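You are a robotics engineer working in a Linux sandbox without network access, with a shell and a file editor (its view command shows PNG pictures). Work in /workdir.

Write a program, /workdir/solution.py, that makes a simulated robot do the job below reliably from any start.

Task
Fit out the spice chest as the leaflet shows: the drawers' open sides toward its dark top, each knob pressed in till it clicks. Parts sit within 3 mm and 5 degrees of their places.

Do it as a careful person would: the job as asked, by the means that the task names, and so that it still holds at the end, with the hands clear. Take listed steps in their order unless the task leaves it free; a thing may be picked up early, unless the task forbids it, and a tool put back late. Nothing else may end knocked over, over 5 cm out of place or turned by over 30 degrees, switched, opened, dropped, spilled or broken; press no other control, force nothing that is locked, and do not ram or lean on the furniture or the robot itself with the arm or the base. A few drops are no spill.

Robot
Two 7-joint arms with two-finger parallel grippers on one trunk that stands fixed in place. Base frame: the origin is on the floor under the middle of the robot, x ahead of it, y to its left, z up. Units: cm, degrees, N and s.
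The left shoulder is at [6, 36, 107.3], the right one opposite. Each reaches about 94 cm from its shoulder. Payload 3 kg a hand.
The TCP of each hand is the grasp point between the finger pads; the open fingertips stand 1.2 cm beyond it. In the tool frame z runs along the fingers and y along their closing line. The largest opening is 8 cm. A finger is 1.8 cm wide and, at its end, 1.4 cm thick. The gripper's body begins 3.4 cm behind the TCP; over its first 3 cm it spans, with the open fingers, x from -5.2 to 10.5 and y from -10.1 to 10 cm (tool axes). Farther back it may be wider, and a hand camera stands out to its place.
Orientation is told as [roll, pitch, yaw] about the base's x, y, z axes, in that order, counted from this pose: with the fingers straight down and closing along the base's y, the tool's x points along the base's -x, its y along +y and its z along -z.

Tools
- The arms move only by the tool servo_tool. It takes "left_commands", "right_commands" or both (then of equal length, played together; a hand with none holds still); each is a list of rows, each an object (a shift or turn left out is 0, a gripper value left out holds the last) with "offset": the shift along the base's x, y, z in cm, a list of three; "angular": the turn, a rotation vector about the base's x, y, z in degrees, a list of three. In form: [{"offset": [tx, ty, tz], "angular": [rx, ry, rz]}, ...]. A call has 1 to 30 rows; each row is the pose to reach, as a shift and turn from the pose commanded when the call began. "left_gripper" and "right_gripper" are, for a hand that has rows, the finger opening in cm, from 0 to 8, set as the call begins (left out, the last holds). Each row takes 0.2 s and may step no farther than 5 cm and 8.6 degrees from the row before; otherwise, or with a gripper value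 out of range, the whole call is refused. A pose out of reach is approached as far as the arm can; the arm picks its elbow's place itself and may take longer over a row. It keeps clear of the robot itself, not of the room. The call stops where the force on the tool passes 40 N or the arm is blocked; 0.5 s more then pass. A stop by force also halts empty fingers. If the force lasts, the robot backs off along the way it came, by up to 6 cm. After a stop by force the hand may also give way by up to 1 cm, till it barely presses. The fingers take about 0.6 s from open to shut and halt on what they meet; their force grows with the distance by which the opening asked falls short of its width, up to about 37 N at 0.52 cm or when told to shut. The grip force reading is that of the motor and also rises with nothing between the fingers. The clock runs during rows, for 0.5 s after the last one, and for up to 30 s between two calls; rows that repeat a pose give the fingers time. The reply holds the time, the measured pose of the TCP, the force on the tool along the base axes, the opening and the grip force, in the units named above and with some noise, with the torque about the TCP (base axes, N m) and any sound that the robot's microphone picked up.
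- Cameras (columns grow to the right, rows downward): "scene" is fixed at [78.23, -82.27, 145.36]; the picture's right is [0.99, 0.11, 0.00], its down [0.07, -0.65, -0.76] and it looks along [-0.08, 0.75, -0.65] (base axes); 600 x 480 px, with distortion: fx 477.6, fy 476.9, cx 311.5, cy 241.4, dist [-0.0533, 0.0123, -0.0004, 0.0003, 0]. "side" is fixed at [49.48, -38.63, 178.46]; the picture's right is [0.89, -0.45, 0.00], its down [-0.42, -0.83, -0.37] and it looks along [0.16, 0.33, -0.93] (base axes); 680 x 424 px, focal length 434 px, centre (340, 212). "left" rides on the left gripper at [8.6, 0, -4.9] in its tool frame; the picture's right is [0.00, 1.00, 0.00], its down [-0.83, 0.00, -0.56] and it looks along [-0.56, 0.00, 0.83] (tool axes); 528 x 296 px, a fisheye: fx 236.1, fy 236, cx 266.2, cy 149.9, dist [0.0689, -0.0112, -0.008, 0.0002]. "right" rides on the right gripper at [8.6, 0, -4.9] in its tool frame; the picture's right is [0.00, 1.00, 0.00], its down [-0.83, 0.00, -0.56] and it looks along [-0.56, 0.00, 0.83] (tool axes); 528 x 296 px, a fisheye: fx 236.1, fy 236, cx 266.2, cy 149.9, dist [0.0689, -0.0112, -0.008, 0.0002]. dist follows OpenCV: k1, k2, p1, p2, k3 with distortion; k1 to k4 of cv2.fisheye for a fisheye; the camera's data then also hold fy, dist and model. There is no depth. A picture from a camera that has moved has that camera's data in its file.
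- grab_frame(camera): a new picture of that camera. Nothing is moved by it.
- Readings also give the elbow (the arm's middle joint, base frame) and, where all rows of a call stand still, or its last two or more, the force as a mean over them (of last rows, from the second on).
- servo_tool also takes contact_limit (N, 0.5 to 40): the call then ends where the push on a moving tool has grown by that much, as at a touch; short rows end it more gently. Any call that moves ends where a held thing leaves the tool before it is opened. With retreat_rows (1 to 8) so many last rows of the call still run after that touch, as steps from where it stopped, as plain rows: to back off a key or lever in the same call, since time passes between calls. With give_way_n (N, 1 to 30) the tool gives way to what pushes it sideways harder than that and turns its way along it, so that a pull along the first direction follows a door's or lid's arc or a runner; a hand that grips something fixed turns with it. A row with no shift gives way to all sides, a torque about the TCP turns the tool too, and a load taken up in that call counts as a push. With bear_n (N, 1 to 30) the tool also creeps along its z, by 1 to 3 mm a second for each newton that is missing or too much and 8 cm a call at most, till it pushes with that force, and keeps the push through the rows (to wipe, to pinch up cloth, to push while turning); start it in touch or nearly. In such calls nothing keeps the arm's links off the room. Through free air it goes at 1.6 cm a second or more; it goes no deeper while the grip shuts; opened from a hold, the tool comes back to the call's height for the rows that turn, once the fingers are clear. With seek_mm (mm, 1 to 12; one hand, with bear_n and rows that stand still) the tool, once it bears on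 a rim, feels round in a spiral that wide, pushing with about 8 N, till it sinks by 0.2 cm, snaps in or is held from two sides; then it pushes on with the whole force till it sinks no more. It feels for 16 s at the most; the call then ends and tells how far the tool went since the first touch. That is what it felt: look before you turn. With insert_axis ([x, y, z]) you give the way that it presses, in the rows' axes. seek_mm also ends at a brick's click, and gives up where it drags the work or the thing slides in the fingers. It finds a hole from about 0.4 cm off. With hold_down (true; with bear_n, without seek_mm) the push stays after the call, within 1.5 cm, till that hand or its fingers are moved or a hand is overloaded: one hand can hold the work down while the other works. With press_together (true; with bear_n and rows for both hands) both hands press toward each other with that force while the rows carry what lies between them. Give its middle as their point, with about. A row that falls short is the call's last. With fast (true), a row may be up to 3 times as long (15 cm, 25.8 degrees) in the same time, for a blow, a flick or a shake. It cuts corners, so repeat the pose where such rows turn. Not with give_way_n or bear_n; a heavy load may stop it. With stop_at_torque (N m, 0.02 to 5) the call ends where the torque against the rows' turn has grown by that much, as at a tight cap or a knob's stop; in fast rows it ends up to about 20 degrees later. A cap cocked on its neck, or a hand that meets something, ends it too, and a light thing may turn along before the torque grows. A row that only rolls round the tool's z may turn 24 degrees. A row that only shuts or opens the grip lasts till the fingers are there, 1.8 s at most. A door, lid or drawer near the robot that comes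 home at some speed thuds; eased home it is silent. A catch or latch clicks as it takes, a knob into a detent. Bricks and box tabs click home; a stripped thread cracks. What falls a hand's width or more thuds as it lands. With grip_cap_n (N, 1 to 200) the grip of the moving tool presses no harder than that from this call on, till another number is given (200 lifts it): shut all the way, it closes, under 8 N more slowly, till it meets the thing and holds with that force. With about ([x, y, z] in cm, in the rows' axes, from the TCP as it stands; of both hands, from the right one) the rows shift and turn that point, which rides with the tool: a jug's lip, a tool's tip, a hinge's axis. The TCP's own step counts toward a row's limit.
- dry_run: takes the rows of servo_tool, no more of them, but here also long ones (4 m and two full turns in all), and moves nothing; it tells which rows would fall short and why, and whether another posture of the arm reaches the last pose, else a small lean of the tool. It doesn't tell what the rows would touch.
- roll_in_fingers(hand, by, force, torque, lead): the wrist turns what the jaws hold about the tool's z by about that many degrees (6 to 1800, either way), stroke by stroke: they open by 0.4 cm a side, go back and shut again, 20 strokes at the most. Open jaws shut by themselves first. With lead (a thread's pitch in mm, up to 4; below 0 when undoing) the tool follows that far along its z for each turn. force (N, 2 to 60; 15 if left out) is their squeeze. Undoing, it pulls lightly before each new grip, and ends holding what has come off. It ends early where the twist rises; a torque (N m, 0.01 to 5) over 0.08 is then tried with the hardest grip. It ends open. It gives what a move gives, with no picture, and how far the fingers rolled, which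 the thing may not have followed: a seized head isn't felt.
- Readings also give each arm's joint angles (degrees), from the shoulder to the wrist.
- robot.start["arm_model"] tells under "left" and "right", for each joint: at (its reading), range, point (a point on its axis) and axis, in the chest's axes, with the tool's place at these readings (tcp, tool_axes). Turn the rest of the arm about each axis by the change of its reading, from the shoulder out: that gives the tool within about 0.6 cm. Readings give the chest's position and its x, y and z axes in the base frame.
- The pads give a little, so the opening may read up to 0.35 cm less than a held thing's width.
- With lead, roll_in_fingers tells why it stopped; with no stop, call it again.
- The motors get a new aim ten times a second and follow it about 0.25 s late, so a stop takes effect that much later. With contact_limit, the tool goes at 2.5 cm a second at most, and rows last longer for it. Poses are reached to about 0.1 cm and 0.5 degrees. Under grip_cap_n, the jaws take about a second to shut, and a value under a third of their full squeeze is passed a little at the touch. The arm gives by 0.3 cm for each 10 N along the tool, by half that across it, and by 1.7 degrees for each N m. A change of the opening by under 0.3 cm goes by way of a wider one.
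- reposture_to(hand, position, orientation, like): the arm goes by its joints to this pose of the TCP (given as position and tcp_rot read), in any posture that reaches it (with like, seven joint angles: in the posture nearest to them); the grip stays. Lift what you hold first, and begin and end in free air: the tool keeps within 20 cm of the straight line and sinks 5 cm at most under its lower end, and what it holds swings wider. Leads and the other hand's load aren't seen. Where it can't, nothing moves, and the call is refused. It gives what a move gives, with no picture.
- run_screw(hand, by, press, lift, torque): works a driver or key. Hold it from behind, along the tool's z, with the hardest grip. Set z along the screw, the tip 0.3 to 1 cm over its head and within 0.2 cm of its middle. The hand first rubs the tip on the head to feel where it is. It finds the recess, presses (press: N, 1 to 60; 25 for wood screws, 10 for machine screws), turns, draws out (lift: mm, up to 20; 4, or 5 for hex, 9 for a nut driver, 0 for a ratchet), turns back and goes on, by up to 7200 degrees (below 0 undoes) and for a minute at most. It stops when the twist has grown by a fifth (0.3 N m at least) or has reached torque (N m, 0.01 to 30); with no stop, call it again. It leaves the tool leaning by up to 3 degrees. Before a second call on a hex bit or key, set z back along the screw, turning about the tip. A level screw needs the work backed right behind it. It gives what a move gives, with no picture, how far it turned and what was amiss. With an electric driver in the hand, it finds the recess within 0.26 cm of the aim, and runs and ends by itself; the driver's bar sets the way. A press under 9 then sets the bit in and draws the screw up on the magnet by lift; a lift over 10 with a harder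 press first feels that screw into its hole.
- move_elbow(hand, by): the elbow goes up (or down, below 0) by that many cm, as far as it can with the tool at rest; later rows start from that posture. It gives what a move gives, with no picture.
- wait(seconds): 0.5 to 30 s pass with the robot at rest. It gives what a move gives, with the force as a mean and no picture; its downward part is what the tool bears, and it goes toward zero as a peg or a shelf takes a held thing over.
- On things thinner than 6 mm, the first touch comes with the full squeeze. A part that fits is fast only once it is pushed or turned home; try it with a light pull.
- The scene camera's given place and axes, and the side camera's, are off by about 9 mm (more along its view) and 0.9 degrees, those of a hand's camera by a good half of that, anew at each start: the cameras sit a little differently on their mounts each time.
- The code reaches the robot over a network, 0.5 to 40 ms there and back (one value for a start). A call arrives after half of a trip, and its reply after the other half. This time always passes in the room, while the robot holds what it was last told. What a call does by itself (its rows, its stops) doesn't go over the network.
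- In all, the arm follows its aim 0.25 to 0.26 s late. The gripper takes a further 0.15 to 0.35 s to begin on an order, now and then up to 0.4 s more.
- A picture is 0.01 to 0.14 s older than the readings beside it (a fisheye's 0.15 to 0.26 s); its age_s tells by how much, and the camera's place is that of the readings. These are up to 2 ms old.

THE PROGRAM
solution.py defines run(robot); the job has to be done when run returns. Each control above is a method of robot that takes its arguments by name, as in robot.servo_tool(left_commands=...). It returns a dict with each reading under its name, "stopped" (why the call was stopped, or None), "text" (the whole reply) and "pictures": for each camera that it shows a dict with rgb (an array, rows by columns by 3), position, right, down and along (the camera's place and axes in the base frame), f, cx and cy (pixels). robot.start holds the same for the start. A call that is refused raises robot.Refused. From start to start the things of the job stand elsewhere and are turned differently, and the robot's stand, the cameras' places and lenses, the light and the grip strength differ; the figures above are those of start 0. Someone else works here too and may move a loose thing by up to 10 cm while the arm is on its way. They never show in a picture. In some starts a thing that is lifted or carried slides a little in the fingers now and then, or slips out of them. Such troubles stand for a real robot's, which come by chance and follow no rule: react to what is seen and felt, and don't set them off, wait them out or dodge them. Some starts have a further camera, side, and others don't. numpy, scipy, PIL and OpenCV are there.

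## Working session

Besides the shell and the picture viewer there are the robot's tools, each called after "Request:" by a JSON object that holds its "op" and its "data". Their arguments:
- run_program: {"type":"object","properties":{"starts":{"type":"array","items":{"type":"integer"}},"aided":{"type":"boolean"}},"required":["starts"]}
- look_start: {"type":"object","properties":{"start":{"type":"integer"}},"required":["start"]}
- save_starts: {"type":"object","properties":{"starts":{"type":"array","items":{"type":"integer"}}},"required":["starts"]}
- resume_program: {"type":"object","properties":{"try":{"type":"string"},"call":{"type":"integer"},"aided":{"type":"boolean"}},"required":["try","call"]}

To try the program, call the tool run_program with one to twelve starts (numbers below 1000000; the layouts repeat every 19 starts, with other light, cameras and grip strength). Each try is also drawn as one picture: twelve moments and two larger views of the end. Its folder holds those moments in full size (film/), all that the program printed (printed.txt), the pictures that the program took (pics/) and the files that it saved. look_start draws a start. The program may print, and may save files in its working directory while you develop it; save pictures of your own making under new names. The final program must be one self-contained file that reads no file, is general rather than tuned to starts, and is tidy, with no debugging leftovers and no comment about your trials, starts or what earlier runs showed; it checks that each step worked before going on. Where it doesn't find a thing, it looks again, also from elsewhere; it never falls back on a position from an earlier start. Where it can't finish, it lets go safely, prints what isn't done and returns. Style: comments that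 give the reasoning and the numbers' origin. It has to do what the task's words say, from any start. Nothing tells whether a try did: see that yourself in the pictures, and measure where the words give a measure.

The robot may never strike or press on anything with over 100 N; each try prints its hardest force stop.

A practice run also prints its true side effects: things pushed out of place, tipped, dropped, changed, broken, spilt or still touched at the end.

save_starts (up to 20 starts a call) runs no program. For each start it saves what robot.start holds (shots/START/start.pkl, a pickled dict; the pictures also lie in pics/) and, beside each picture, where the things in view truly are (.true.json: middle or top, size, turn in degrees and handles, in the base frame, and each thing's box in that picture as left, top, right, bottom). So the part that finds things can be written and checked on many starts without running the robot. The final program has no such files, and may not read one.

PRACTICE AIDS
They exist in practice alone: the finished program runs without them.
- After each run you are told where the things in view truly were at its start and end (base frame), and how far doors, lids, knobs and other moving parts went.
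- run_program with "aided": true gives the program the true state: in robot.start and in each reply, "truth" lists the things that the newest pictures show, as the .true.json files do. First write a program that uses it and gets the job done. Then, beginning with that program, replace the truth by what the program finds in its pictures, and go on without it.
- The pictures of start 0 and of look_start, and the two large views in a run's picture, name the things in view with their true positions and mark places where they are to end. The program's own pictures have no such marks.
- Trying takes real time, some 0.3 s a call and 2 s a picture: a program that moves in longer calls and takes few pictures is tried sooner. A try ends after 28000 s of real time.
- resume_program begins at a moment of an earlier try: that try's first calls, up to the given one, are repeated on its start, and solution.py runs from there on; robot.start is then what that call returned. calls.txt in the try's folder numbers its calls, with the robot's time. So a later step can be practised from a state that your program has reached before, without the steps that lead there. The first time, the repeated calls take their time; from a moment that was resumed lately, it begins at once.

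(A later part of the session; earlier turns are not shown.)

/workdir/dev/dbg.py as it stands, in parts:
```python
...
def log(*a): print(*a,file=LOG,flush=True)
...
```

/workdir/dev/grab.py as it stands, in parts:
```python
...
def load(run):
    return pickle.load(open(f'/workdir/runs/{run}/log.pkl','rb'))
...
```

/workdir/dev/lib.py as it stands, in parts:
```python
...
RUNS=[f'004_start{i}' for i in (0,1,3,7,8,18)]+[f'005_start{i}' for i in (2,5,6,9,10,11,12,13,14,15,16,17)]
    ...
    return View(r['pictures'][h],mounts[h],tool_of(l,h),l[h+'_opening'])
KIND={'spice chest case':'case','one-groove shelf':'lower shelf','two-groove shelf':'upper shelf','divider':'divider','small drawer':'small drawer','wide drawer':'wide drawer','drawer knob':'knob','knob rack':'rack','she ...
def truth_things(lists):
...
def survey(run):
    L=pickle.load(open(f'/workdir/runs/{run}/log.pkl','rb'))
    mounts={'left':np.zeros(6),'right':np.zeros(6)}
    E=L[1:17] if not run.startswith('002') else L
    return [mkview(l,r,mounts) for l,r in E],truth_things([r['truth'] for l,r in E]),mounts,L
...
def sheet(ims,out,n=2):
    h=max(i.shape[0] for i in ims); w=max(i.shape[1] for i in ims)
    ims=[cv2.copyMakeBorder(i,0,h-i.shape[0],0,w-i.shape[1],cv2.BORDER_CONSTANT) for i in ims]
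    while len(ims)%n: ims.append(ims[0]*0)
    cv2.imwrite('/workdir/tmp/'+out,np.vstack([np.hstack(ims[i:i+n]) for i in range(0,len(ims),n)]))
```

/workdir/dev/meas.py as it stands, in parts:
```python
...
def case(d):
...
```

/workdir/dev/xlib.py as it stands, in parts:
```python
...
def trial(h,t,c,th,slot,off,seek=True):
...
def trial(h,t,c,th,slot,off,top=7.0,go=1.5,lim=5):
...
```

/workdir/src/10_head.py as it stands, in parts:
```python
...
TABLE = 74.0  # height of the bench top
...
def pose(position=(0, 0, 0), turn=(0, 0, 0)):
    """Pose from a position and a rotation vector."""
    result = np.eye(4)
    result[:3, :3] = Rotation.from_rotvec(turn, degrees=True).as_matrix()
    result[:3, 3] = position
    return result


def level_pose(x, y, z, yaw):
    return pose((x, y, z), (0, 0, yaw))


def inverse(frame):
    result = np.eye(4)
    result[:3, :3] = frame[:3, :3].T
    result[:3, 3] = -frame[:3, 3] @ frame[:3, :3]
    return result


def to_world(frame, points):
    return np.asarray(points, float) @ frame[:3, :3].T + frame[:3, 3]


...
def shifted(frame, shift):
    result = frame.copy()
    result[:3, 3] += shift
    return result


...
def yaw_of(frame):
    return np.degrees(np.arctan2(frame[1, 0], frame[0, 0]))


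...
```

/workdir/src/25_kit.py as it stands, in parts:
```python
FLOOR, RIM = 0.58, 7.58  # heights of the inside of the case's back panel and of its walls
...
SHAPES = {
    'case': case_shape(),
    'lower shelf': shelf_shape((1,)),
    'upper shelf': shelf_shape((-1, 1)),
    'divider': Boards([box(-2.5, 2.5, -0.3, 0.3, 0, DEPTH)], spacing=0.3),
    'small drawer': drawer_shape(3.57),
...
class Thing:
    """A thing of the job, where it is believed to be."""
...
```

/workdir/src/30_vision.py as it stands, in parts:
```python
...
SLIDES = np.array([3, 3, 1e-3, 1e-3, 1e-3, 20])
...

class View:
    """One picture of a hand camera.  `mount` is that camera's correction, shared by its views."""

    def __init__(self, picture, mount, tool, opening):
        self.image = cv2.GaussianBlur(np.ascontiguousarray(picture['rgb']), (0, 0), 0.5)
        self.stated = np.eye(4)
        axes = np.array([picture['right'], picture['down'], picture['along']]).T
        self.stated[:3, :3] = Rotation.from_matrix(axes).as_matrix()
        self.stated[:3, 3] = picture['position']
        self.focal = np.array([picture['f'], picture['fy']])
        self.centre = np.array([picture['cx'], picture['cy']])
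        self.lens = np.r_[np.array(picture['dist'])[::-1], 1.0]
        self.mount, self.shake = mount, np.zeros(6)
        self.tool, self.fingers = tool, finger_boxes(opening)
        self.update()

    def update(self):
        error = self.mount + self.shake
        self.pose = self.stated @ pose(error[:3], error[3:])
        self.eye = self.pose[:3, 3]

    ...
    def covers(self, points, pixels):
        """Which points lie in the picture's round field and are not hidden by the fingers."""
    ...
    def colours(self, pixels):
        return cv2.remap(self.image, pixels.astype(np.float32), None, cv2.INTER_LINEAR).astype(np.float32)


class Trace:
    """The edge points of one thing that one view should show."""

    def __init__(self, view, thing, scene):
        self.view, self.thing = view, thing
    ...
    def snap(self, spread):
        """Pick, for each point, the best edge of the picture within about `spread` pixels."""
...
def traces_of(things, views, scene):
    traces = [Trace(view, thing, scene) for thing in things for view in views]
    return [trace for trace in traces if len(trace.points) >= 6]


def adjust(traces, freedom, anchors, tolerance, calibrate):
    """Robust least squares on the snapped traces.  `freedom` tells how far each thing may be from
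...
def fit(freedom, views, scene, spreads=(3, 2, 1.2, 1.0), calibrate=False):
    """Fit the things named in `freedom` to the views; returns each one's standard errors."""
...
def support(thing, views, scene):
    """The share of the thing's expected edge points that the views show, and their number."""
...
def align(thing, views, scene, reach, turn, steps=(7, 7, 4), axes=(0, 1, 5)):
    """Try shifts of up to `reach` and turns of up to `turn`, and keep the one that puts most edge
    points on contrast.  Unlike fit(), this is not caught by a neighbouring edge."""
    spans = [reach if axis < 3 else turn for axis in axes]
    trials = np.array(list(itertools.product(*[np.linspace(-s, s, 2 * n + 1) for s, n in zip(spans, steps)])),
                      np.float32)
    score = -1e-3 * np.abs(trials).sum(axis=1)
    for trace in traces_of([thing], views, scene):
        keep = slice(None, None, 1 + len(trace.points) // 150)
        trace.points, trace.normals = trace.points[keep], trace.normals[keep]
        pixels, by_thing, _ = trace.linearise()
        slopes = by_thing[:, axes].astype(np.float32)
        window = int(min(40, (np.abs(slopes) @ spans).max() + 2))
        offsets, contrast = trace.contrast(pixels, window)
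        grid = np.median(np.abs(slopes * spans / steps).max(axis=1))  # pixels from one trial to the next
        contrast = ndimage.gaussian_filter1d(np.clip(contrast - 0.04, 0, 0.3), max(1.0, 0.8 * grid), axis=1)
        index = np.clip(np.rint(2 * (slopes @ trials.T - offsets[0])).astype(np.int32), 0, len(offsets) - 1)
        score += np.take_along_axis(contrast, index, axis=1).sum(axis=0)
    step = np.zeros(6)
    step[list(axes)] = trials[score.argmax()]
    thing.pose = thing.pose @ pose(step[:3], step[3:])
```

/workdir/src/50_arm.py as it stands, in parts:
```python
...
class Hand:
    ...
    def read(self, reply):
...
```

View /workdir/tmp/lay.png

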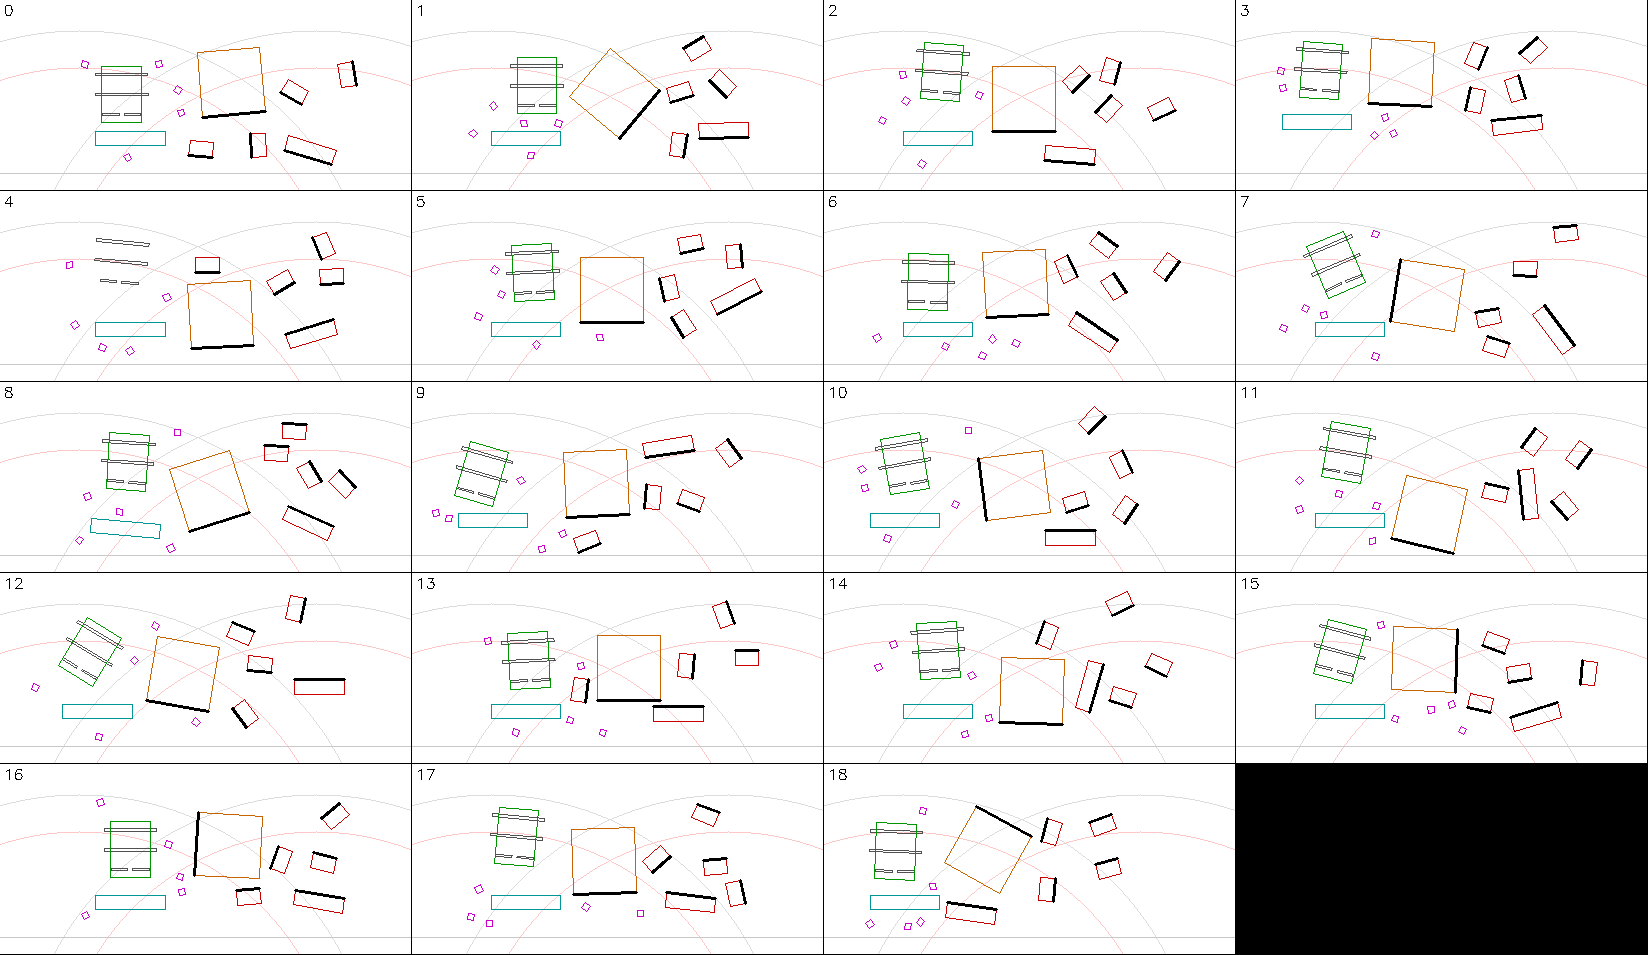

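```bash
cd /workdir; cat > dev/v1.py <<'E'
exec(open('/workdir/dev/lib.py').read())
views,th,m,L=survey('004_start8')
sheet([v.image[...,::-1] for v in views[:12]],'s.png',3)
E
python3 dev/v1.py
```

```text
(no output)
```

View /workdir/tmp/s.png

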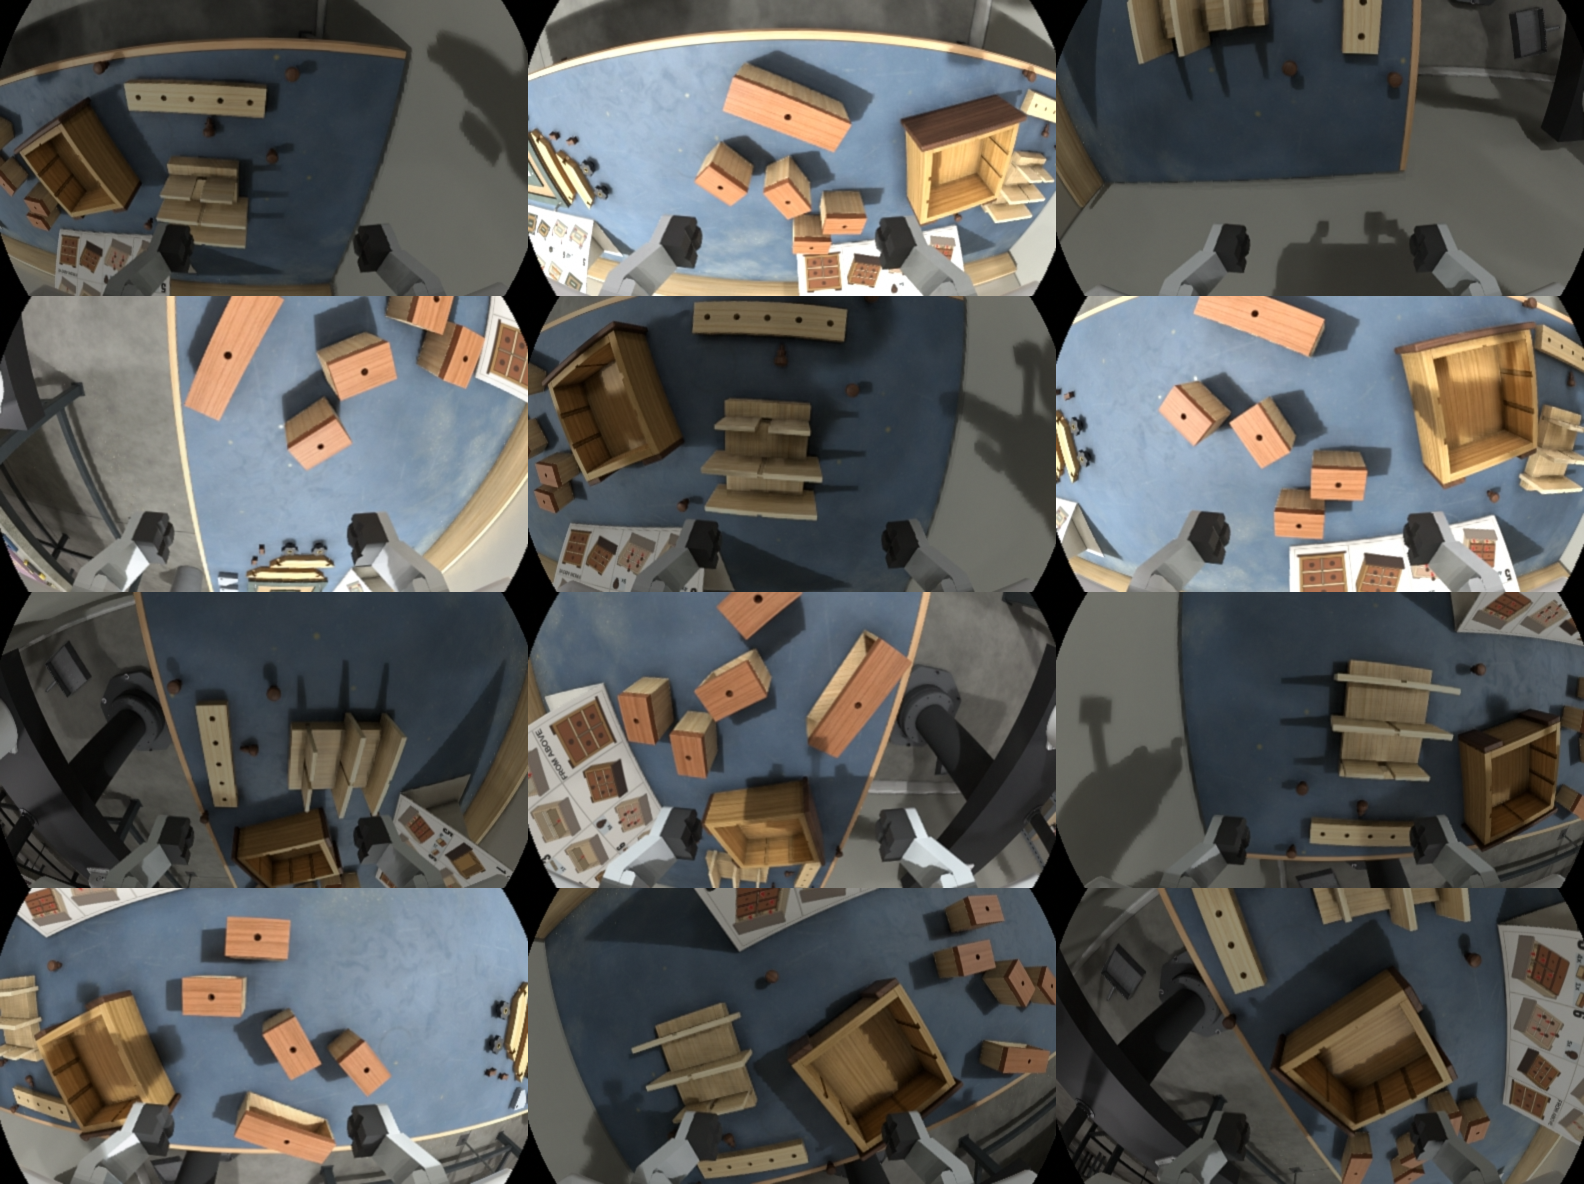

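```bash
cd /workdir; python3 - <<'E'
import re
p='src/30_vision.py'; s=open(p).read()
s=s.replace('''class View:
    """One picture of a hand camera.  `mount` is that camera's correction, shared by its views."""

    def __init__(self, picture, mount, tool, opening):''','''class Camera:
    """What is learnt about a hand camera: how far it sits from its stated place, and the colour
    that the bench has in its pictures."""

    def __init__(self):
        self.mount, self.bench = np.zeros(6), np.zeros(3, np.float32)


class View:
    """One picture of a hand camera."""

    def __init__(self, picture, camera, tool, opening):''')
s=s.replace("self.mount, self.shake = mount, np.zeros(6)","self.camera, self.mount, self.shake = camera, camera.mount, np.zeros(6)")
s=s.replace('''cv2.INTER_LINEAR).astype(np.float32)

''','''cv2.INTER_LINEAR).astype(np.float32)

    def tints(self, pixels):
        """Log colours against the bench's, which takes out exposure and colour cast."""
        return np.log(self.colours(pixels) + 4) - self.camera.bench

''',1)
open(p,'w').write(s)
p='dev/lib.py'; s=open(p).read()
s=s.replace("mounts={'left':np.zeros(6),'right':np.zeros(6)}","mounts={'left':Camera(),'right':Camera()}")
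open(p,'w').write(s)
E
cat > src/40_find.py <<'E'
# ---------------------------------------------------------------------------------------------
# Finding things
# ---------------------------------------------------------------------------------------------
BENCH = np.array([[52.0, -64.0], [101.0, 58.0]])  # the part of the bench within the arms' reach
CELL = 0.2  # of the level slices; about two pixels of a camera 25 cm away


def ramp(value, low, high):
    return np.clip((value - low) / (high - low), 0, 1)


def woodiness(tint):
    """The bench is blue; red over blue is at least 0.5 higher on every wood of the kit."""
    return ramp(tint[..., 0] - tint[..., 2], 0.12, 0.35)


def redness(tint):
    """Red over green is about 0.48 on the drawer fronts and 0.26 on the pale wood."""
    return woodiness(tint) * ramp(tint[..., 0] - tint[..., 1], 0.3, 0.42)


def darkness(tint):
    """The knobs and the case's top are the only wood that is darker than the bench."""
    return woodiness(tint) * ramp(-tint.mean(axis=-1), -0.15, 0.15)


def learn_bench(views):
    """Most of the bench is bare, so its colour is that of the bluer half of what is seen on it."""
    grid = np.array([[x, y, TABLE] for x in range(56, 94) for y in range(-54, 54)], float)
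    for camera in {view.camera for view in views}:
        colours = []
        for view in views:
            if view.camera is camera:
                pixels = view.pixels(grid)
                colours.append(np.log(view.colours(pixels[None])[0] + 4)[view.covers(grid, pixels)])
        colours = np.vstack(colours)
        warmth = colours[:, 0] - colours[:, 2]
        camera.bench = np.median(colours[warmth < np.median(warmth)], axis=0)


class Slice:
    """The views laid over each other in a level plane.  Only what lies in that plane agrees."""

    def __init__(self, views, region, height):
        self.low, self.height = region[0], height
        axes = [np.arange(low, high, CELL) for low, high in region.T]
        self.grid = np.dstack(np.meshgrid(*axes, [height], indexing='ij')).astype(np.float32)
        shape = self.grid.shape[:2]
        total, self.wood, self.dark = np.full(shape, 0.05), np.zeros(shape), np.zeros(shape)
        self.edges = np.zeros(shape, np.complex64)  # strength, and twice the direction of the normal
        for view in views:
            start, end = (np.clip((view.eye[:2] + side * 36 - self.low) // CELL, 0, shape).astype(int) for side in (-1, 1))
            if (end - start).min() < 3:
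                continue
            window = np.s_[start[0]:end[0], start[1]:end[1]]
            points = self.grid[window]
            pixels = view.pixels(points)
            weight = view.covers(points.reshape(-1, 3), pixels.reshape(-1, 2)).reshape(points.shape[:2])
            weight = weight / (1 + (np.linalg.norm(points - view.eye, axis=2) / 32) ** 6)
            tint = view.tints(pixels)
            shade = tint.mean(axis=2, keepdims=True)
            channels = np.dstack([shade, 1.5 * (tint - shade)])
            slope = cv2.Sobel(channels, -1, 0, 1, scale=0.25) + 1j * cv2.Sobel(channels, -1, 1, 0, scale=0.25)
            doubled = (slope ** 2).sum(axis=2)
            size = np.abs(doubled) + 1e-9
            self.edges[window] += weight * ramp(np.sqrt(size), 0.05, 0.25) * doubled / size
            self.wood[window] += weight * woodiness(tint)
            self.dark[window] += weight * darkness(tint)
            total[window] += weight
        self.edges, self.wood, self.dark = self.edges / total, self.wood / total, self.dark / total
        self.seen = total

    def inside(self, things, margin):
        """The cells over or within those of the things that reach up to this plane."""
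        mask = np.zeros(self.wood.shape, np.uint8)
        for thing in things:
            corners = to_world(thing.pose, list(itertools.product(*zip(thing.shape.low, thing.shape.high))))
            if corners[:, 2].max() > self.height - 0.7:
                cells = np.rint((corners[:, :2] - self.low) / CELL).astype(np.int32)
                cv2.fillConvexPoly(mask, cv2.convexHull(cells[:, ::-1].copy()), 1)
        size = 2 * int(margin / CELL) + 1
        return cv2.dilate(mask, np.ones((size, size), np.uint8)) > 0

    def rectangles(self, half, known, count, stride=1, edge_weight=1.0):
        """The best places for a wooden rectangle with these half sides, as level poses."""
        taken = self.inside(known, 0.3)
        pad = int((np.hypot(*half) + 1.5) / CELL)
        edges, wood = np.pad(self.edges * ~taken, pad), np.pad(self.wood, pad)
        free = (self.wood > 0.75) & ~taken & (self.seen > 0.3)
        cells = np.argwhere(free[::stride, ::stride]) * stride
        if not len(cells):
            return []
        index = (cells + pad) @ [wood.shape[1], 1]
        along = np.linspace(-0.85, 0.85, 8)
        normals = np.repeat([[1, 0], [-1, 0], [0, 1], [0, -1]], len(along), axis=0)
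        outline = (normals + np.abs(normals[:, ::-1]) * np.tile(along, 4)[:, None]) * half
        share = np.sqrt(np.abs(normals[:, ::-1]) @ half)  # long sides count for more, but not for all
        share /= share.sum()
        step = min(7.5, np.degrees(1.5 * stride * CELL / max(half)))
        best, best_yaw = np.full(len(cells), -1.0), np.zeros(len(cells))
        for yaw in np.arange(0, 180, step):
            turn = level_pose(0, 0, 0, yaw)[:2, :2]

            def sample(field, points):
                return field.ravel()[index[:, None] + np.rint(points @ turn.T / CELL).astype(int) @ [wood.shape[1], 1]]

            directions = (normals @ turn.T @ [1, 1j]) ** 2
            score = edge_weight * (sample(edges, outline) @ (share * directions.conj())).real
            score += (sample(wood, outline - normals * np.minimum(half, 0.5)) - 0.6 * sample(wood, outline + 0.6 * normals)) @ share
            better = score > best
            best[better], best_yaw[better] = score[better], yaw
        found = []
        while len(found) < count and best.max() > 0:
            top = best.argmax()
            found.append((best[top], level_pose(*self.grid[tuple(cells[top])], best_yaw[top])))
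            best[np.linalg.norm(cells - cells[top], axis=1) * CELL < max(1.0, min(half))] = -1
        return found
E
cat > dev/t3.py <<'E'
exec(open('/workdir/dev/lib.py').read())
for run in RUNS:
    views,th,m,L=survey(run); t0=time.time()
    learn_bench(views)
    S=Slice(views,BENCH,TABLE+RIM); t1=time.time()
    r=S.rectangles(np.array([9,9.]),[],2,stride=2,edge_weight=0.3)
    c=[t for t in th if t.kind=='case'][0]
    print(run,round(t1-t0,1),round(time.time()-t1,1),[(round(s,2),(p[:2,3]-c.pose[:2,3]).round(1),round((yaw_of(p)-yaw_of(c.pose)+45)%90-45,1)) for s,p in r])
    if run=='004_start8': sheet([(np.clip(x,0,1)*255).astype(np.uint8)[::-1,::-1] for x in (S.wood,np.abs(S.edges),S.dark,S.seen/5)],'s.png',2)
E
python3 dev/t3.py 2>&1 | sed 's/np.float64//g; s/array//g'
```

```text
004_start0 1.2 0.3 [((0.82), ([0.3, 0.1]), (0.5)), ((0.57), ([-18.9,  58.5]), (-5.0))]
004_start1 1.1 0.3 [((0.83), ([0.1, 0.2]), (1.3)), ((0.45), ([-0.3, 22.2]), (40.0))]
004_start3 1.0 0.4 [((0.73), ([-0.9,  0.2]), (0.9)), ((0.51), ([ 8.3, -0.2]), (-1.3))]
004_start7 1.0 0.3 [((0.77), ([0.2, 0.4]), (-0.8)), ((0.42), ([-1.4, -8.8]), (-0.8))]
004_start8 1.1 0.3 [((0.68), ([-0.8, -0.4]), (1.1)), ((0.56), ([-10.8,  52.4]), (-16.3))]
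004_start18 1.1 0.2 [((0.78), ([0.2, 0.1]), (0.1)), ((0.45), ([-17.8,   6.1]), (26.9))]
005_start2 1.1 0.4 [((0.79), ([0.6, 0.1]), (0.0)), ((0.54), ([16.6,  0.1]), (-0.5))]
005_start5 1.2 0.5 [((0.71), ([0.2, 0.1]), (0.0)), ((0.45), ([-13.8,  26.5]), (0.0))]
005_start6 1.3 0.5 [((0.7), ([0.2, 0.1]), (-1.3)), ((0.44), ([-16.6,  23.3]), (-3.0))]
005_start9 1.2 0.3 [((0.7), ([ 0.1, -0.1]), (0.8)), ((0.42), ([ 0.5, 36.7]), (-18.8))]
005_start10 1.1 0.4 [((0.82), ([-0. ,  0.1]), (0.6)), ((0.44), ([ 0.8, -9.1]), (-3.2))]
005_start11 1.1 0.3 [((0.72), ([ 0.3, -0.1]), (-0.6)), ((0.46), ([-4.1,  9.1]), (10.9))]
005_start12 1.0 0.3 [((0.74), ([ 0.3, -0.1]), (0.2)), ((0.35), ([-14.1,  21.9]), (10.0))]
005_start13 1.1 0.4 [((0.78), ([0.5, 0.2]), (0.0)), ((0.46), ([-1.5, -8.6]), (-21.2))]
005_start14 1.2 0.4 [((0.74), ([ 0.3, -0.1]), (-0.1)), ((0.57), ([-8.9,  0.3]), (2.0))]
005_start15 1.1 0.3 [((0.79), ([0.4, 0.3]), (2.0)), ((0.42), ([0.4, 9.5]), (3.7))]
005_start16 1.1 0.3 [((0.81), ([-0.2,  1.4]), (0.9)), ((0.57), ([-19. ,  58.2]), (4.7))]
005_start17 1.1 0.4 [((0.81), ([0.4, 0.1]), (-2.0)), ((0.5), ([-15.2, -33.1]), (-2.0))]
```

```bash
cd /workdir; python3 - <<'E'
p='src/30_vision.py'; s=open(p).read()
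s=s.replace('''    thing.pose = thing.pose @ pose(step[:3], step[3:])
''','''    thing.pose = thing.pose @ pose(step[:3], step[3:])
    return score.max()
''')
open(p,'w').write(s)
E
cat >> src/40_find.py <<'E'


def calibrate(case, views):
    """First correction of the cameras' mounts, which may be off by more than a wall's thickness:
    the case is lined up in each picture by itself, then the mounts are set so that these agree."""
    guess, traces = case.pose, []
    for view in views:
        case.pose = guess
        align(case, [view], [], 1.8, 4, steps=(9, 9, 4))
        fit({case: SLIDES}, [view], [], (2,))
        for trace in traces_of([case], [view], []):
            trace.snap(1.5)
            traces.append(trace)
    case.pose = guess
    for tolerance in (8, 4, 2):
        adjust(traces, {case: SLIDES}, {case: guess}, tolerance, True)
    fit({case: SLIDES}, views, [], calibrate=True)
E
cat > dev/t3.py <<'E'
exec(open('/workdir/dev/lib.py').read())
for run in RUNS:
    views,th,m,L=survey(run); t0=time.time()
    learn_bench(views)
    S=Slice(views,BENCH,TABLE+RIM)
    r=S.rectangles(np.array([9,9.]),[],1,stride=2,edge_weight=0.3)[0][1]
    c=[t for t in th if t.kind=='case'][0]
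    near=[v for v in views if np.linalg.norm(v.eye-r[:3,3])<42]
    sc=[]
    for q in range(4):
        tot=0
        for v in near:
            x=Thing('case',shifted(r,(0,0,-RIM))@level_pose(0,0,0,90*q)); tot+=align(x,[v],[],1.8,4,steps=(9,9,4))
        sc.append(tot)
    q=np.argmax(sc); x=Thing('case',shifted(r,(0,0,-RIM))@level_pose(0,0,0,90*q)); t1=time.time()
    calibrate(x,near); t2=time.time()
    e=inverse(c.pose)@x.pose
    su=[]
    for k in range(4):
        y=Thing('case',x.pose@level_pose(0,0,0,90*k)); su.append(round(support(y,near,[])[0],2))
    m1={k:v.mount.copy() for k,v in m.items()}
    fit({t:SLIDES for t in th if t.kind!='knob'},views,th,(2,1.2),True)
    print(run,len(near),round(t1-t0,1),round(t2-t1,1),np.round(np.sort(sc)[::-1]),e[:2,3],round(yaw_of(e),2),np.array(su),[np.abs(m[k].mount-m1[k]).max().round(2) for k in m])
E
python3 dev/t3.py 2>&1 | sed 's/np.float64//g; s/array//g'
```

```text
004_start0 9 2.3 0.9 [180. 150. 125. 122.] [-0.027  0.021] 0.07 [0.85 0.42 0.65 0.4 ] [(0.14), (0.07)]
004_start1 11 2.4 0.9 [203. 166. 150. 145.] [ 0.018 -0.077] 0.12 [0.79 0.42 0.57 0.4 ] [(0.18), (0.17)]
004_start3 9 2.0 0.7 [151. 150. 123. 116.] [-0.087  0.038] 0.26 [0.86 0.42 0.65 0.44] [(0.08), (0.17)]
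004_start7 11 2.5 1.0 [180. 152. 133. 128.] [ 0.073 -0.023] 0.44 [0.86 0.4  0.62 0.42] [(0.12), (0.06)]
004_start8 11 2.5 0.9 [192. 163. 138. 130.] [ 0.023 -0.005] -0.07 [0.85 0.43 0.68 0.42] [(0.14), (0.06)]
004_start18 9 2.2 0.8 [162. 135. 125. 125.] [0.104 0.009] 0.26 [0.84 0.45 0.65 0.43] [(0.06), (0.18)]
005_start2 11 2.3 1.0 [215. 184. 147. 141.] [ 0.    -0.081] 0.03 [0.83 0.4  0.66 0.4 ] [(0.15), (0.07)]
005_start5 11 2.6 0.9 [199. 174. 138. 137.] [-0.08  -0.129] -0.04 [0.84 0.4  0.66 0.41] [(0.08), (0.11)]
005_start6 11 3.2 1.2 [191. 166. 142. 139.] [-0.115  0.036] -0.51 [0.87 0.43 0.7  0.43] [(0.11), (0.07)]
005_start9 11 2.1 1.0 [166. 150. 129. 125.] [-0.077 -0.036] -0.51 [0.84 0.41 0.64 0.4 ] [(0.2), (0.2)]
005_start10 11 2.5 1.0 [180. 154. 132. 130.] [-0.082  0.039] -0.28 [0.85 0.42 0.63 0.4 ] [(0.17), (0.29)]
005_start11 10 2.2 1.1 [193. 165. 130. 123.] [ 0.011 -0.062] -0.17 [0.87 0.41 0.67 0.41] [(0.2), (0.04)]
005_start12 11 2.2 0.8 [212. 175. 146. 146.] [-0.167 -0.065] 0.07 [0.87 0.45 0.69 0.46] [(0.03), (0.05)]
005_start13 9 2.1 0.8 [157. 142. 120. 116.] [ 0.054 -0.119] -0.4 [0.84 0.4  0.65 0.41] [(0.07), (0.08)]
005_start14 11 2.1 0.8 [189. 153. 137. 132.] [0.075 0.027] -0.14 [0.83 0.44 0.61 0.44] [(0.07), (0.17)]
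005_start15 11 2.2 0.9 [186. 154. 140. 138.] [-0.018  0.088] 0.26 [0.87 0.42 0.62 0.4 ] [(0.07), (0.12)]
005_start16 9 2.1 0.7 [169. 132. 122. 118.] [-0.01 -0.05] -0.12 [0.8  0.42 0.6  0.42] [(0.19), (0.08)]
005_start17 11 2.2 1.0 [199. 178. 140. 140.] [ 0.015 -0.015] -0.45 [0.87 0.43 0.66 0.42] [(0.13), (0.16)]
```

```bash
cd /workdir; cat >> src/40_find.py <<'E'


def views_of(place, views, within=45):
    return [view for view in views if np.linalg.norm(view.eye - place) < within]


def find_case(views):
    """The case is found first, as it is large enough to show before the cameras are corrected."""
    for _, rim in Slice(views, BENCH, TABLE + RIM).rectangles(np.array([9.0, 9.0]), [], 2, stride=2, edge_weight=0.3):
        near, trials = views_of(rim[:3, 3], views, 42), []
        cameras = list({view.camera for view in views})
        for quarter in range(4):
            case = Thing('case', rim @ level_pose(0, 0, -RIM, 90 * quarter))
            set_mounts(views, cameras, np.zeros((len(cameras), 6)))
            calibrate(case, near)
            trials.append((support(case, near, [])[0], case, [camera.mount.copy() for camera in cameras]))
        share, case, mounts = max(trials, key=lambda trial: trial[0])
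        set_mounts(views, cameras, mounts)
        if share > 0.6:
            return case
    return None


def set_mounts(views, cameras, mounts):
    for camera, mount in zip(cameras, mounts):
        camera.mount[:] = mount
    for view in views:
        view.shake[:] = 0
        view.update()
E
cat > dev/t4.py <<'E'
exec(open('/workdir/dev/lib.py').read())
out={}
for run in RUNS:
    views,th,m,L=survey(run); t0=time.time()
    learn_bench(views); case=find_case(views); known=[case]
    print(run,round(time.time()-t0,1))
    for kind,n,z in (('wide drawer',1,0),('small drawer',4,0),('upper shelf',2,.7),('divider',2,.7),('rest',1,0),('rack',1,0)):
        sh=SHAPES[kind]; t0=time.time()
        S=Slice(views,BENCH,TABLE+z+sh.high[2])
        r=S.rectangles(sh.high[:2],known,n+2)
        tr=[t for t in th if t.kind.split()[-1]==kind.split()[-1] and (kind=='upper shelf' or t.kind==kind)]
        o=[]
        for s,p in r:
            d=min([np.linalg.norm(p[:2,3]-t.pose[:2,3]) for t in tr],default=99); o.append(f'{s:.2f}/{d:.1f}')
        known+=tr
        print('    ',kind,round(time.time()-t0,1),o[:n],o[n:])
    out[run]={k:(c.mount,c.bench) for k,c in m.items()}
pickle.dump(out,open('dev/mounts.pkl','wb'))
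E
python3 dev/t4.py 2>&1 | tr -d "'" | awk '/^00/{printf "\n%s",$0;next}{printf " |%s",$0}' | sed 's/  */ /g; s/small drawer/sd/; s/wide drawer/wd/; s/upper shelf/sh/; s/divider/dv/'
```

```text
004_start0 5.0 | wd 3.1 [1.56/0.1] [0.95/2.3, 0.94/2.3] | sd 1.8 [1.72/0.1, 1.68/0.1, 1.50/0.1, 1.45/0.2] [0.96/2.2, 0.86/2.3] | sh 2.6 [1.48/0.0, 1.34/0.1] [1.32/83.2, 1.27/82.2] | dv 1.4 [1.27/83.5, 1.17/82.3] [1.15/81.4, 1.14/0.2] | rest 2.5 [0.88/7.2] [0.87/0.8, 0.57/54.0] | rack 2.1 [1.76/0.1] [1.19/2.5, 1.16/2.5]
004_start1 5.4 | wd 2.2 [1.74/0.1] [1.08/2.7, 1.06/2.3] | sd 1.7 [1.73/0.1, 1.63/0.1, 1.56/0.1, 1.49/0.1] [0.90/49.4, 0.89/2.3] | sh 2.5 [1.48/0.0, 1.37/0.1] [1.28/83.0, 1.21/82.1] | dv 1.7 [1.12/0.3, 1.11/83.1] [1.06/0.0, 1.02/78.5] | rest 2.3 [0.81/0.9] [0.62/8.8, 0.62/5.2] | rack 2.0 [1.77/0.1] [1.18/2.5, 1.15/2.5]
004_start3 4.8 | wd 2.7 [1.70/0.1] [1.10/2.4, 1.03/2.4] | sd 1.7 [1.73/0.1, 1.64/0.1, 1.63/0.1, 1.62/0.0] [0.90/2.2, 0.87/51.4] | sh 2.7 [1.52/0.0, 1.42/0.1] [1.14/1.0, 1.14/1.0] | dv 1.5 [1.32/0.1, 1.20/0.0] [1.04/65.5, 1.00/62.5] | rest 3.0 [0.95/1.0] [0.78/5.0, 0.74/9.0] | rack 2.9 [1.81/0.1] [1.18/2.5, 1.16/2.7]
004_start7 5.5 | wd 2.5 [1.61/0.0] [1.02/2.3, 0.99/28.6] | sd 1.6 [1.70/0.0, 1.70/0.0, 1.61/0.1, 1.46/0.0] [0.90/2.3, 0.89/2.3] | sh 2.4 [1.50/0.1, 1.29/0.1] [1.23/91.2, 1.18/1.2] | dv 1.4 [1.27/0.1, 1.14/0.1] [1.09/66.6, 1.05/64.8] | rest 2.5 [0.88/0.9] [0.66/31.5, 0.59/52.5] | rack 2.7 [1.76/0.1] [1.19/2.5, 1.12/2.5]
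004_start8 5.9 | wd 2.6 [1.70/0.0] [1.03/2.4, 1.00/2.6] | sd 1.8 [1.74/0.1, 1.71/0.1, 1.66/0.1, 1.61/0.0] [1.01/2.3, 0.87/2.3] | sh 2.5 [1.48/0.1, 1.37/0.1] [1.26/82.4, 1.18/0.9] | dv 1.4 [1.24/0.0, 1.17/0.1] [1.14/83.1, 1.08/81.4] | rest 2.8 [0.85/0.8] [0.60/41.2, 0.58/37.8] | rack 2.8 [1.79/0.1] [1.18/2.5, 1.15/2.5]
004_start18 4.4 | wd 2.4 [1.51/0.1] [1.00/2.5, 0.95/2.3] | sd 1.9 [1.70/0.2, 1.66/0.2, 1.62/0.0, 1.57/0.1] [0.93/32.8, 0.87/26.6] | sh 1.9 [1.59/0.1, 1.45/0.1] [1.25/1.1, 1.24/98.2] | dv 1.3 [1.27/0.0, 1.18/24.3] [1.17/0.3, 1.03/23.7] | rest 1.9 [0.91/1.1] [0.71/6.3, 0.61/31.3] | rack 1.9 [1.77/0.1] [1.19/2.5, 1.18/2.3]
005_start2 5.3 | wd 2.5 [1.55/0.1] [1.06/27.3, 1.03/2.7] | sd 1.7 [1.81/0.0, 1.70/0.1, 1.67/0.1, 1.54/0.1] [1.03/2.3, 0.93/13.3] | sh 3.0 [1.49/0.1, 1.36/0.1] [1.29/86.1, 1.21/87.0] | dv 1.5 [1.24/0.1, 1.18/0.1] [1.17/86.7, 1.09/32.8] | rest 2.9 [0.84/0.8] [0.63/27.9, 0.57/5.3] | rack 2.3 [1.80/0.1] [1.19/2.3, 1.15/2.5]
005_start5 5.3 | wd 2.3 [1.76/0.2] [1.13/2.1, 1.06/23.2] | sd 1.6 [1.75/0.2, 1.69/0.1, 1.65/0.2, 1.51/0.3] [0.92/2.1, 0.88/20.3] | sh 2.2 [1.48/0.1, 1.40/0.1] [1.26/84.2, 1.20/85.2] | dv 1.6 [1.19/0.1, 1.13/84.4] [1.12/0.1, 1.07/82.7] | rest 2.2 [0.79/1.6] [0.62/21.0, 0.56/4.4] | rack 2.1 [1.76/0.2] [1.18/2.3, 1.12/2.7]
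005_start6 5.4 | wd 2.5 [1.57/0.1] [1.04/2.4, 1.00/26.0] | sd 1.7 [1.73/0.1, 1.65/0.1, 1.61/0.2, 1.57/0.3] [0.88/10.7, 0.86/73.1] | sh 2.3 [1.53/0.2, 1.41/88.3] [1.38/0.1, 1.32/89.2] | dv 1.4 [1.30/89.1, 1.24/84.6] [1.23/0.1, 1.22/83.4] | rest 2.4 [0.87/0.8] [0.81/8.2, 0.59/19.3] | rack 2.2 [1.81/0.1] [1.19/2.3, 1.16/2.5]
005_start9 5.4 | wd 1.9 [1.71/0.2] [1.11/2.5, 1.06/2.6] | sd 1.4 [1.73/0.1, 1.65/0.0, 1.61/0.2, 1.49/0.1] [0.92/2.2, 0.87/2.3] | sh 2.0 [1.57/0.2, 1.43/0.1] [1.24/27.1, 1.22/98.1] | dv 1.3 [1.32/0.1, 1.27/22.9] [1.10/22.4, 1.10/0.2] | rest 2.1 [0.89/0.7] [0.84/7.8, 0.52/5.7] | rack 1.7 [1.80/0.2] [1.22/3.7, 1.20/2.5]
005_start10 5.3 | wd 2.4 [1.51/0.2] [1.02/2.3, 1.02/2.7] | sd 1.6 [1.70/0.0, 1.67/0.1, 1.62/0.1, 1.60/0.1] [0.84/26.0, 0.83/2.4] | sh 2.1 [1.54/0.1, 1.40/0.2] [1.24/31.4, 1.24/95.8] | dv 1.5 [1.22/27.7, 1.21/0.1] [1.21/0.2, 1.08/27.0] | rest 2.4 [0.96/0.8] [0.64/7.3, 0.55/6.5] | rack 2.0 [1.81/0.2] [1.22/2.5, 1.17/2.9]
005_start11 4.7 | wd 2.3 [1.71/0.1] [1.06/2.6, 1.05/2.4] | sd 1.9 [1.74/0.0, 1.72/0.3, 1.69/0.2, 1.56/0.1] [0.89/75.3, 0.86/23.1] | sh 2.3 [1.46/0.1, 1.41/0.1] [1.31/88.9, 1.26/87.9] | dv 1.3 [1.20/0.1, 1.17/89.7] [1.16/0.2, 1.08/85.1] | rest 2.0 [0.88/1.0] [0.66/54.0, 0.59/5.1] | rack 1.9 [1.78/0.1] [1.22/2.5, 1.21/2.3]
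005_start12 5.1 | wd 2.1 [1.80/0.0] [1.05/2.4, 1.04/2.4] | sd 1.5 [1.67/0.2, 1.59/0.1, 1.57/0.2, 1.57/0.1] [0.89/2.1, 0.89/16.5] | sh 2.1 [1.52/0.1, 1.39/0.2] [1.30/92.4, 1.20/91.5] | dv 1.3 [1.30/0.1, 1.17/97.3] [1.11/0.1, 1.06/96.0] | rest 2.1 [0.80/0.8] [0.62/5.5, 0.50/6.0] | rack 2.0 [1.83/0.1] [1.19/2.1, 1.16/2.3]
005_start13 5.5 | wd 3.2 [1.60/0.1] [0.99/30.5, 0.96/2.6] | sd 2.1 [1.71/0.0, 1.68/0.1, 1.59/0.1, 1.52/0.1] [0.92/15.0, 0.86/48.0] | sh 2.9 [1.52/0.1, 1.41/0.0] [1.28/85.2, 1.21/84.2] | dv 1.7 [1.28/0.1, 1.14/0.1] [1.12/85.1, 1.08/74.8] | rest 2.9 [0.82/0.8] [0.74/8.8, 0.64/21.4] | rack 2.9 [1.77/0.1] [1.17/2.5, 1.14/2.7]
005_start14 6.3 | wd 2.8 [1.56/0.1] [0.97/2.4, 0.97/2.2] | sd 1.9 [1.70/0.2, 1.68/0.1, 1.63/0.2, 1.54/0.1] [0.87/9.2, 0.85/2.5] | sh 2.8 [1.39/0.1, 1.37/0.1] [1.28/86.8, 1.20/85.9] | dv 1.5 [1.20/0.1, 1.18/0.1] [1.10/86.3, 1.05/82.1] | rest 2.5 [0.87/3.7] [0.67/18.6, 0.61/3.1] | rack 2.5 [1.79/0.1] [1.20/2.5, 1.19/2.5]
005_start15 6.5 | wd 2.7 [1.64/0.1] [1.05/2.2, 1.02/2.5] | sd 1.7 [1.67/0.1, 1.65/0.1, 1.61/0.1, 1.59/0.2] [0.92/2.2, 0.87/70.0] | sh 2.7 [1.52/0.1, 1.42/0.1] [1.29/89.8, 1.25/88.8] | dv 1.6 [1.25/0.1, 1.21/0.1] [1.16/91.4, 1.10/89.8] | rest 2.5 [0.90/0.8] [0.63/63.3, 0.51/6.3] | rack 2.2 [1.81/0.1] [1.19/2.3, 1.18/3.9]
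005_start16 4.7 | wd 2.6 [1.77/0.1] [1.03/2.3, 1.03/2.5] | sd 1.7 [1.69/0.2, 1.64/0.1, 1.59/0.2, 1.58/0.2] [0.90/45.3, 0.89/2.2] | sh 2.8 [1.45/0.2, 1.33/81.1] [1.31/0.1, 1.23/82.1] | dv 1.6 [1.22/81.6, 1.16/0.2] [1.13/76.2, 1.12/78.7] | rest 2.8 [0.77/0.8] [0.61/7.9, 0.60/62.0] | rack 3.1 [1.75/0.1] [1.17/2.3, 1.15/2.3]
005_start17 7.2 | wd 2.8 [1.60/0.1] [1.04/14.1, 1.02/2.4] | sd 1.7 [1.72/0.2, 1.70/0.0, 1.69/0.1, 1.55/0.1] [0.87/72.3, 0.83/14.9] | sh 2.6 [1.52/0.2, 1.40/0.2] [1.37/89.9, 1.32/90.8] | dv 1.7 [1.24/90.7, 1.22/0.2] [1.21/87.3, 1.21/0.1] | rest 3.0 [0.88/0.9] [0.62/5.3, 0.55/56.1] | rack 2.9 [1.78/0.1] [1.20/2.5, 1.15/2.7]
```

```bash
cd /workdir; cat >> dev/lib.py <<'E'
def calibrated(run):
    views,th,m,L=survey(run); M=pickle.load(open('/workdir/dev/mounts.pkl','rb'))[run]
    for k in m: m[k].mount[:]=M[k][0]; m[k].bench=M[k][1]
    for v in views: v.update()
    return views,th,m,L
def ortho(v,frame,half,z,res=0.04):
    g=np.dstack(np.meshgrid(np.arange(-half[0],half[0],res),np.arange(half[1],-half[1],-res),[z]))
    return v.colours(v.pixels(to_world(frame,g))).astype(np.uint8)[...,::-1]
E
cat > dev/v1.py <<'E'
exec(open('/workdir/dev/lib.py').read())
views,th,m,L=calibrated('004_start3')
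r=[t for t in th if t.kind=='rest'][0]
ims=[]
for v in views_of(r.middle,views,33):
    im=ortho(v,r.pose,(10,11),2.5).copy(); im=(np.clip(im*(140/np.percentile(im,70)),0,255)).astype(np.uint8)
    cv2.rectangle(im,(100,62),(400,488),(0,0,255),1); ims.append(im)
print(len(ims))
sheet(ims[:6],'s.png',3)
E
python3 dev/v1.py
```

```text
0Traceback (most recent call last):
  File "/workdir/dev/v1.py", line 9, in <module>
    sheet(ims[:6],'s.png',3)
    ~~~~~^^^^^^^^^^^^^^^^^^^
  File "<string>", line 35, in sheet
ValueError: max() iterable argument is empty
```

```bash
cd /workdir; sed -i 's/views,33/views,38/' dev/v1.py; python3 dev/v1.py
```

```text
5/workdir/dev/v1.py:6: RuntimeWarning: divide by zero encountered in scalar divide
  im=ortho(v,r.pose,(10,11),2.5).copy(); im=(np.clip(im*(140/np.percentile(im,70)),0,255)).astype(np.uint8)
/workdir/dev/v1.py:6: RuntimeWarning: invalid value encountered in multiply
  im=ortho(v,r.pose,(10,11),2.5).copy(); im=(np.clip(im*(140/np.percentile(im,70)),0,255)).astype(np.uint8)
/workdir/dev/v1.py:6: RuntimeWarning: invalid value encountered in cast
  im=ortho(v,r.pose,(10,11),2.5).copy(); im=(np.clip(im*(140/np.percentile(im,70)),0,255)).astype(np.uint8)
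```

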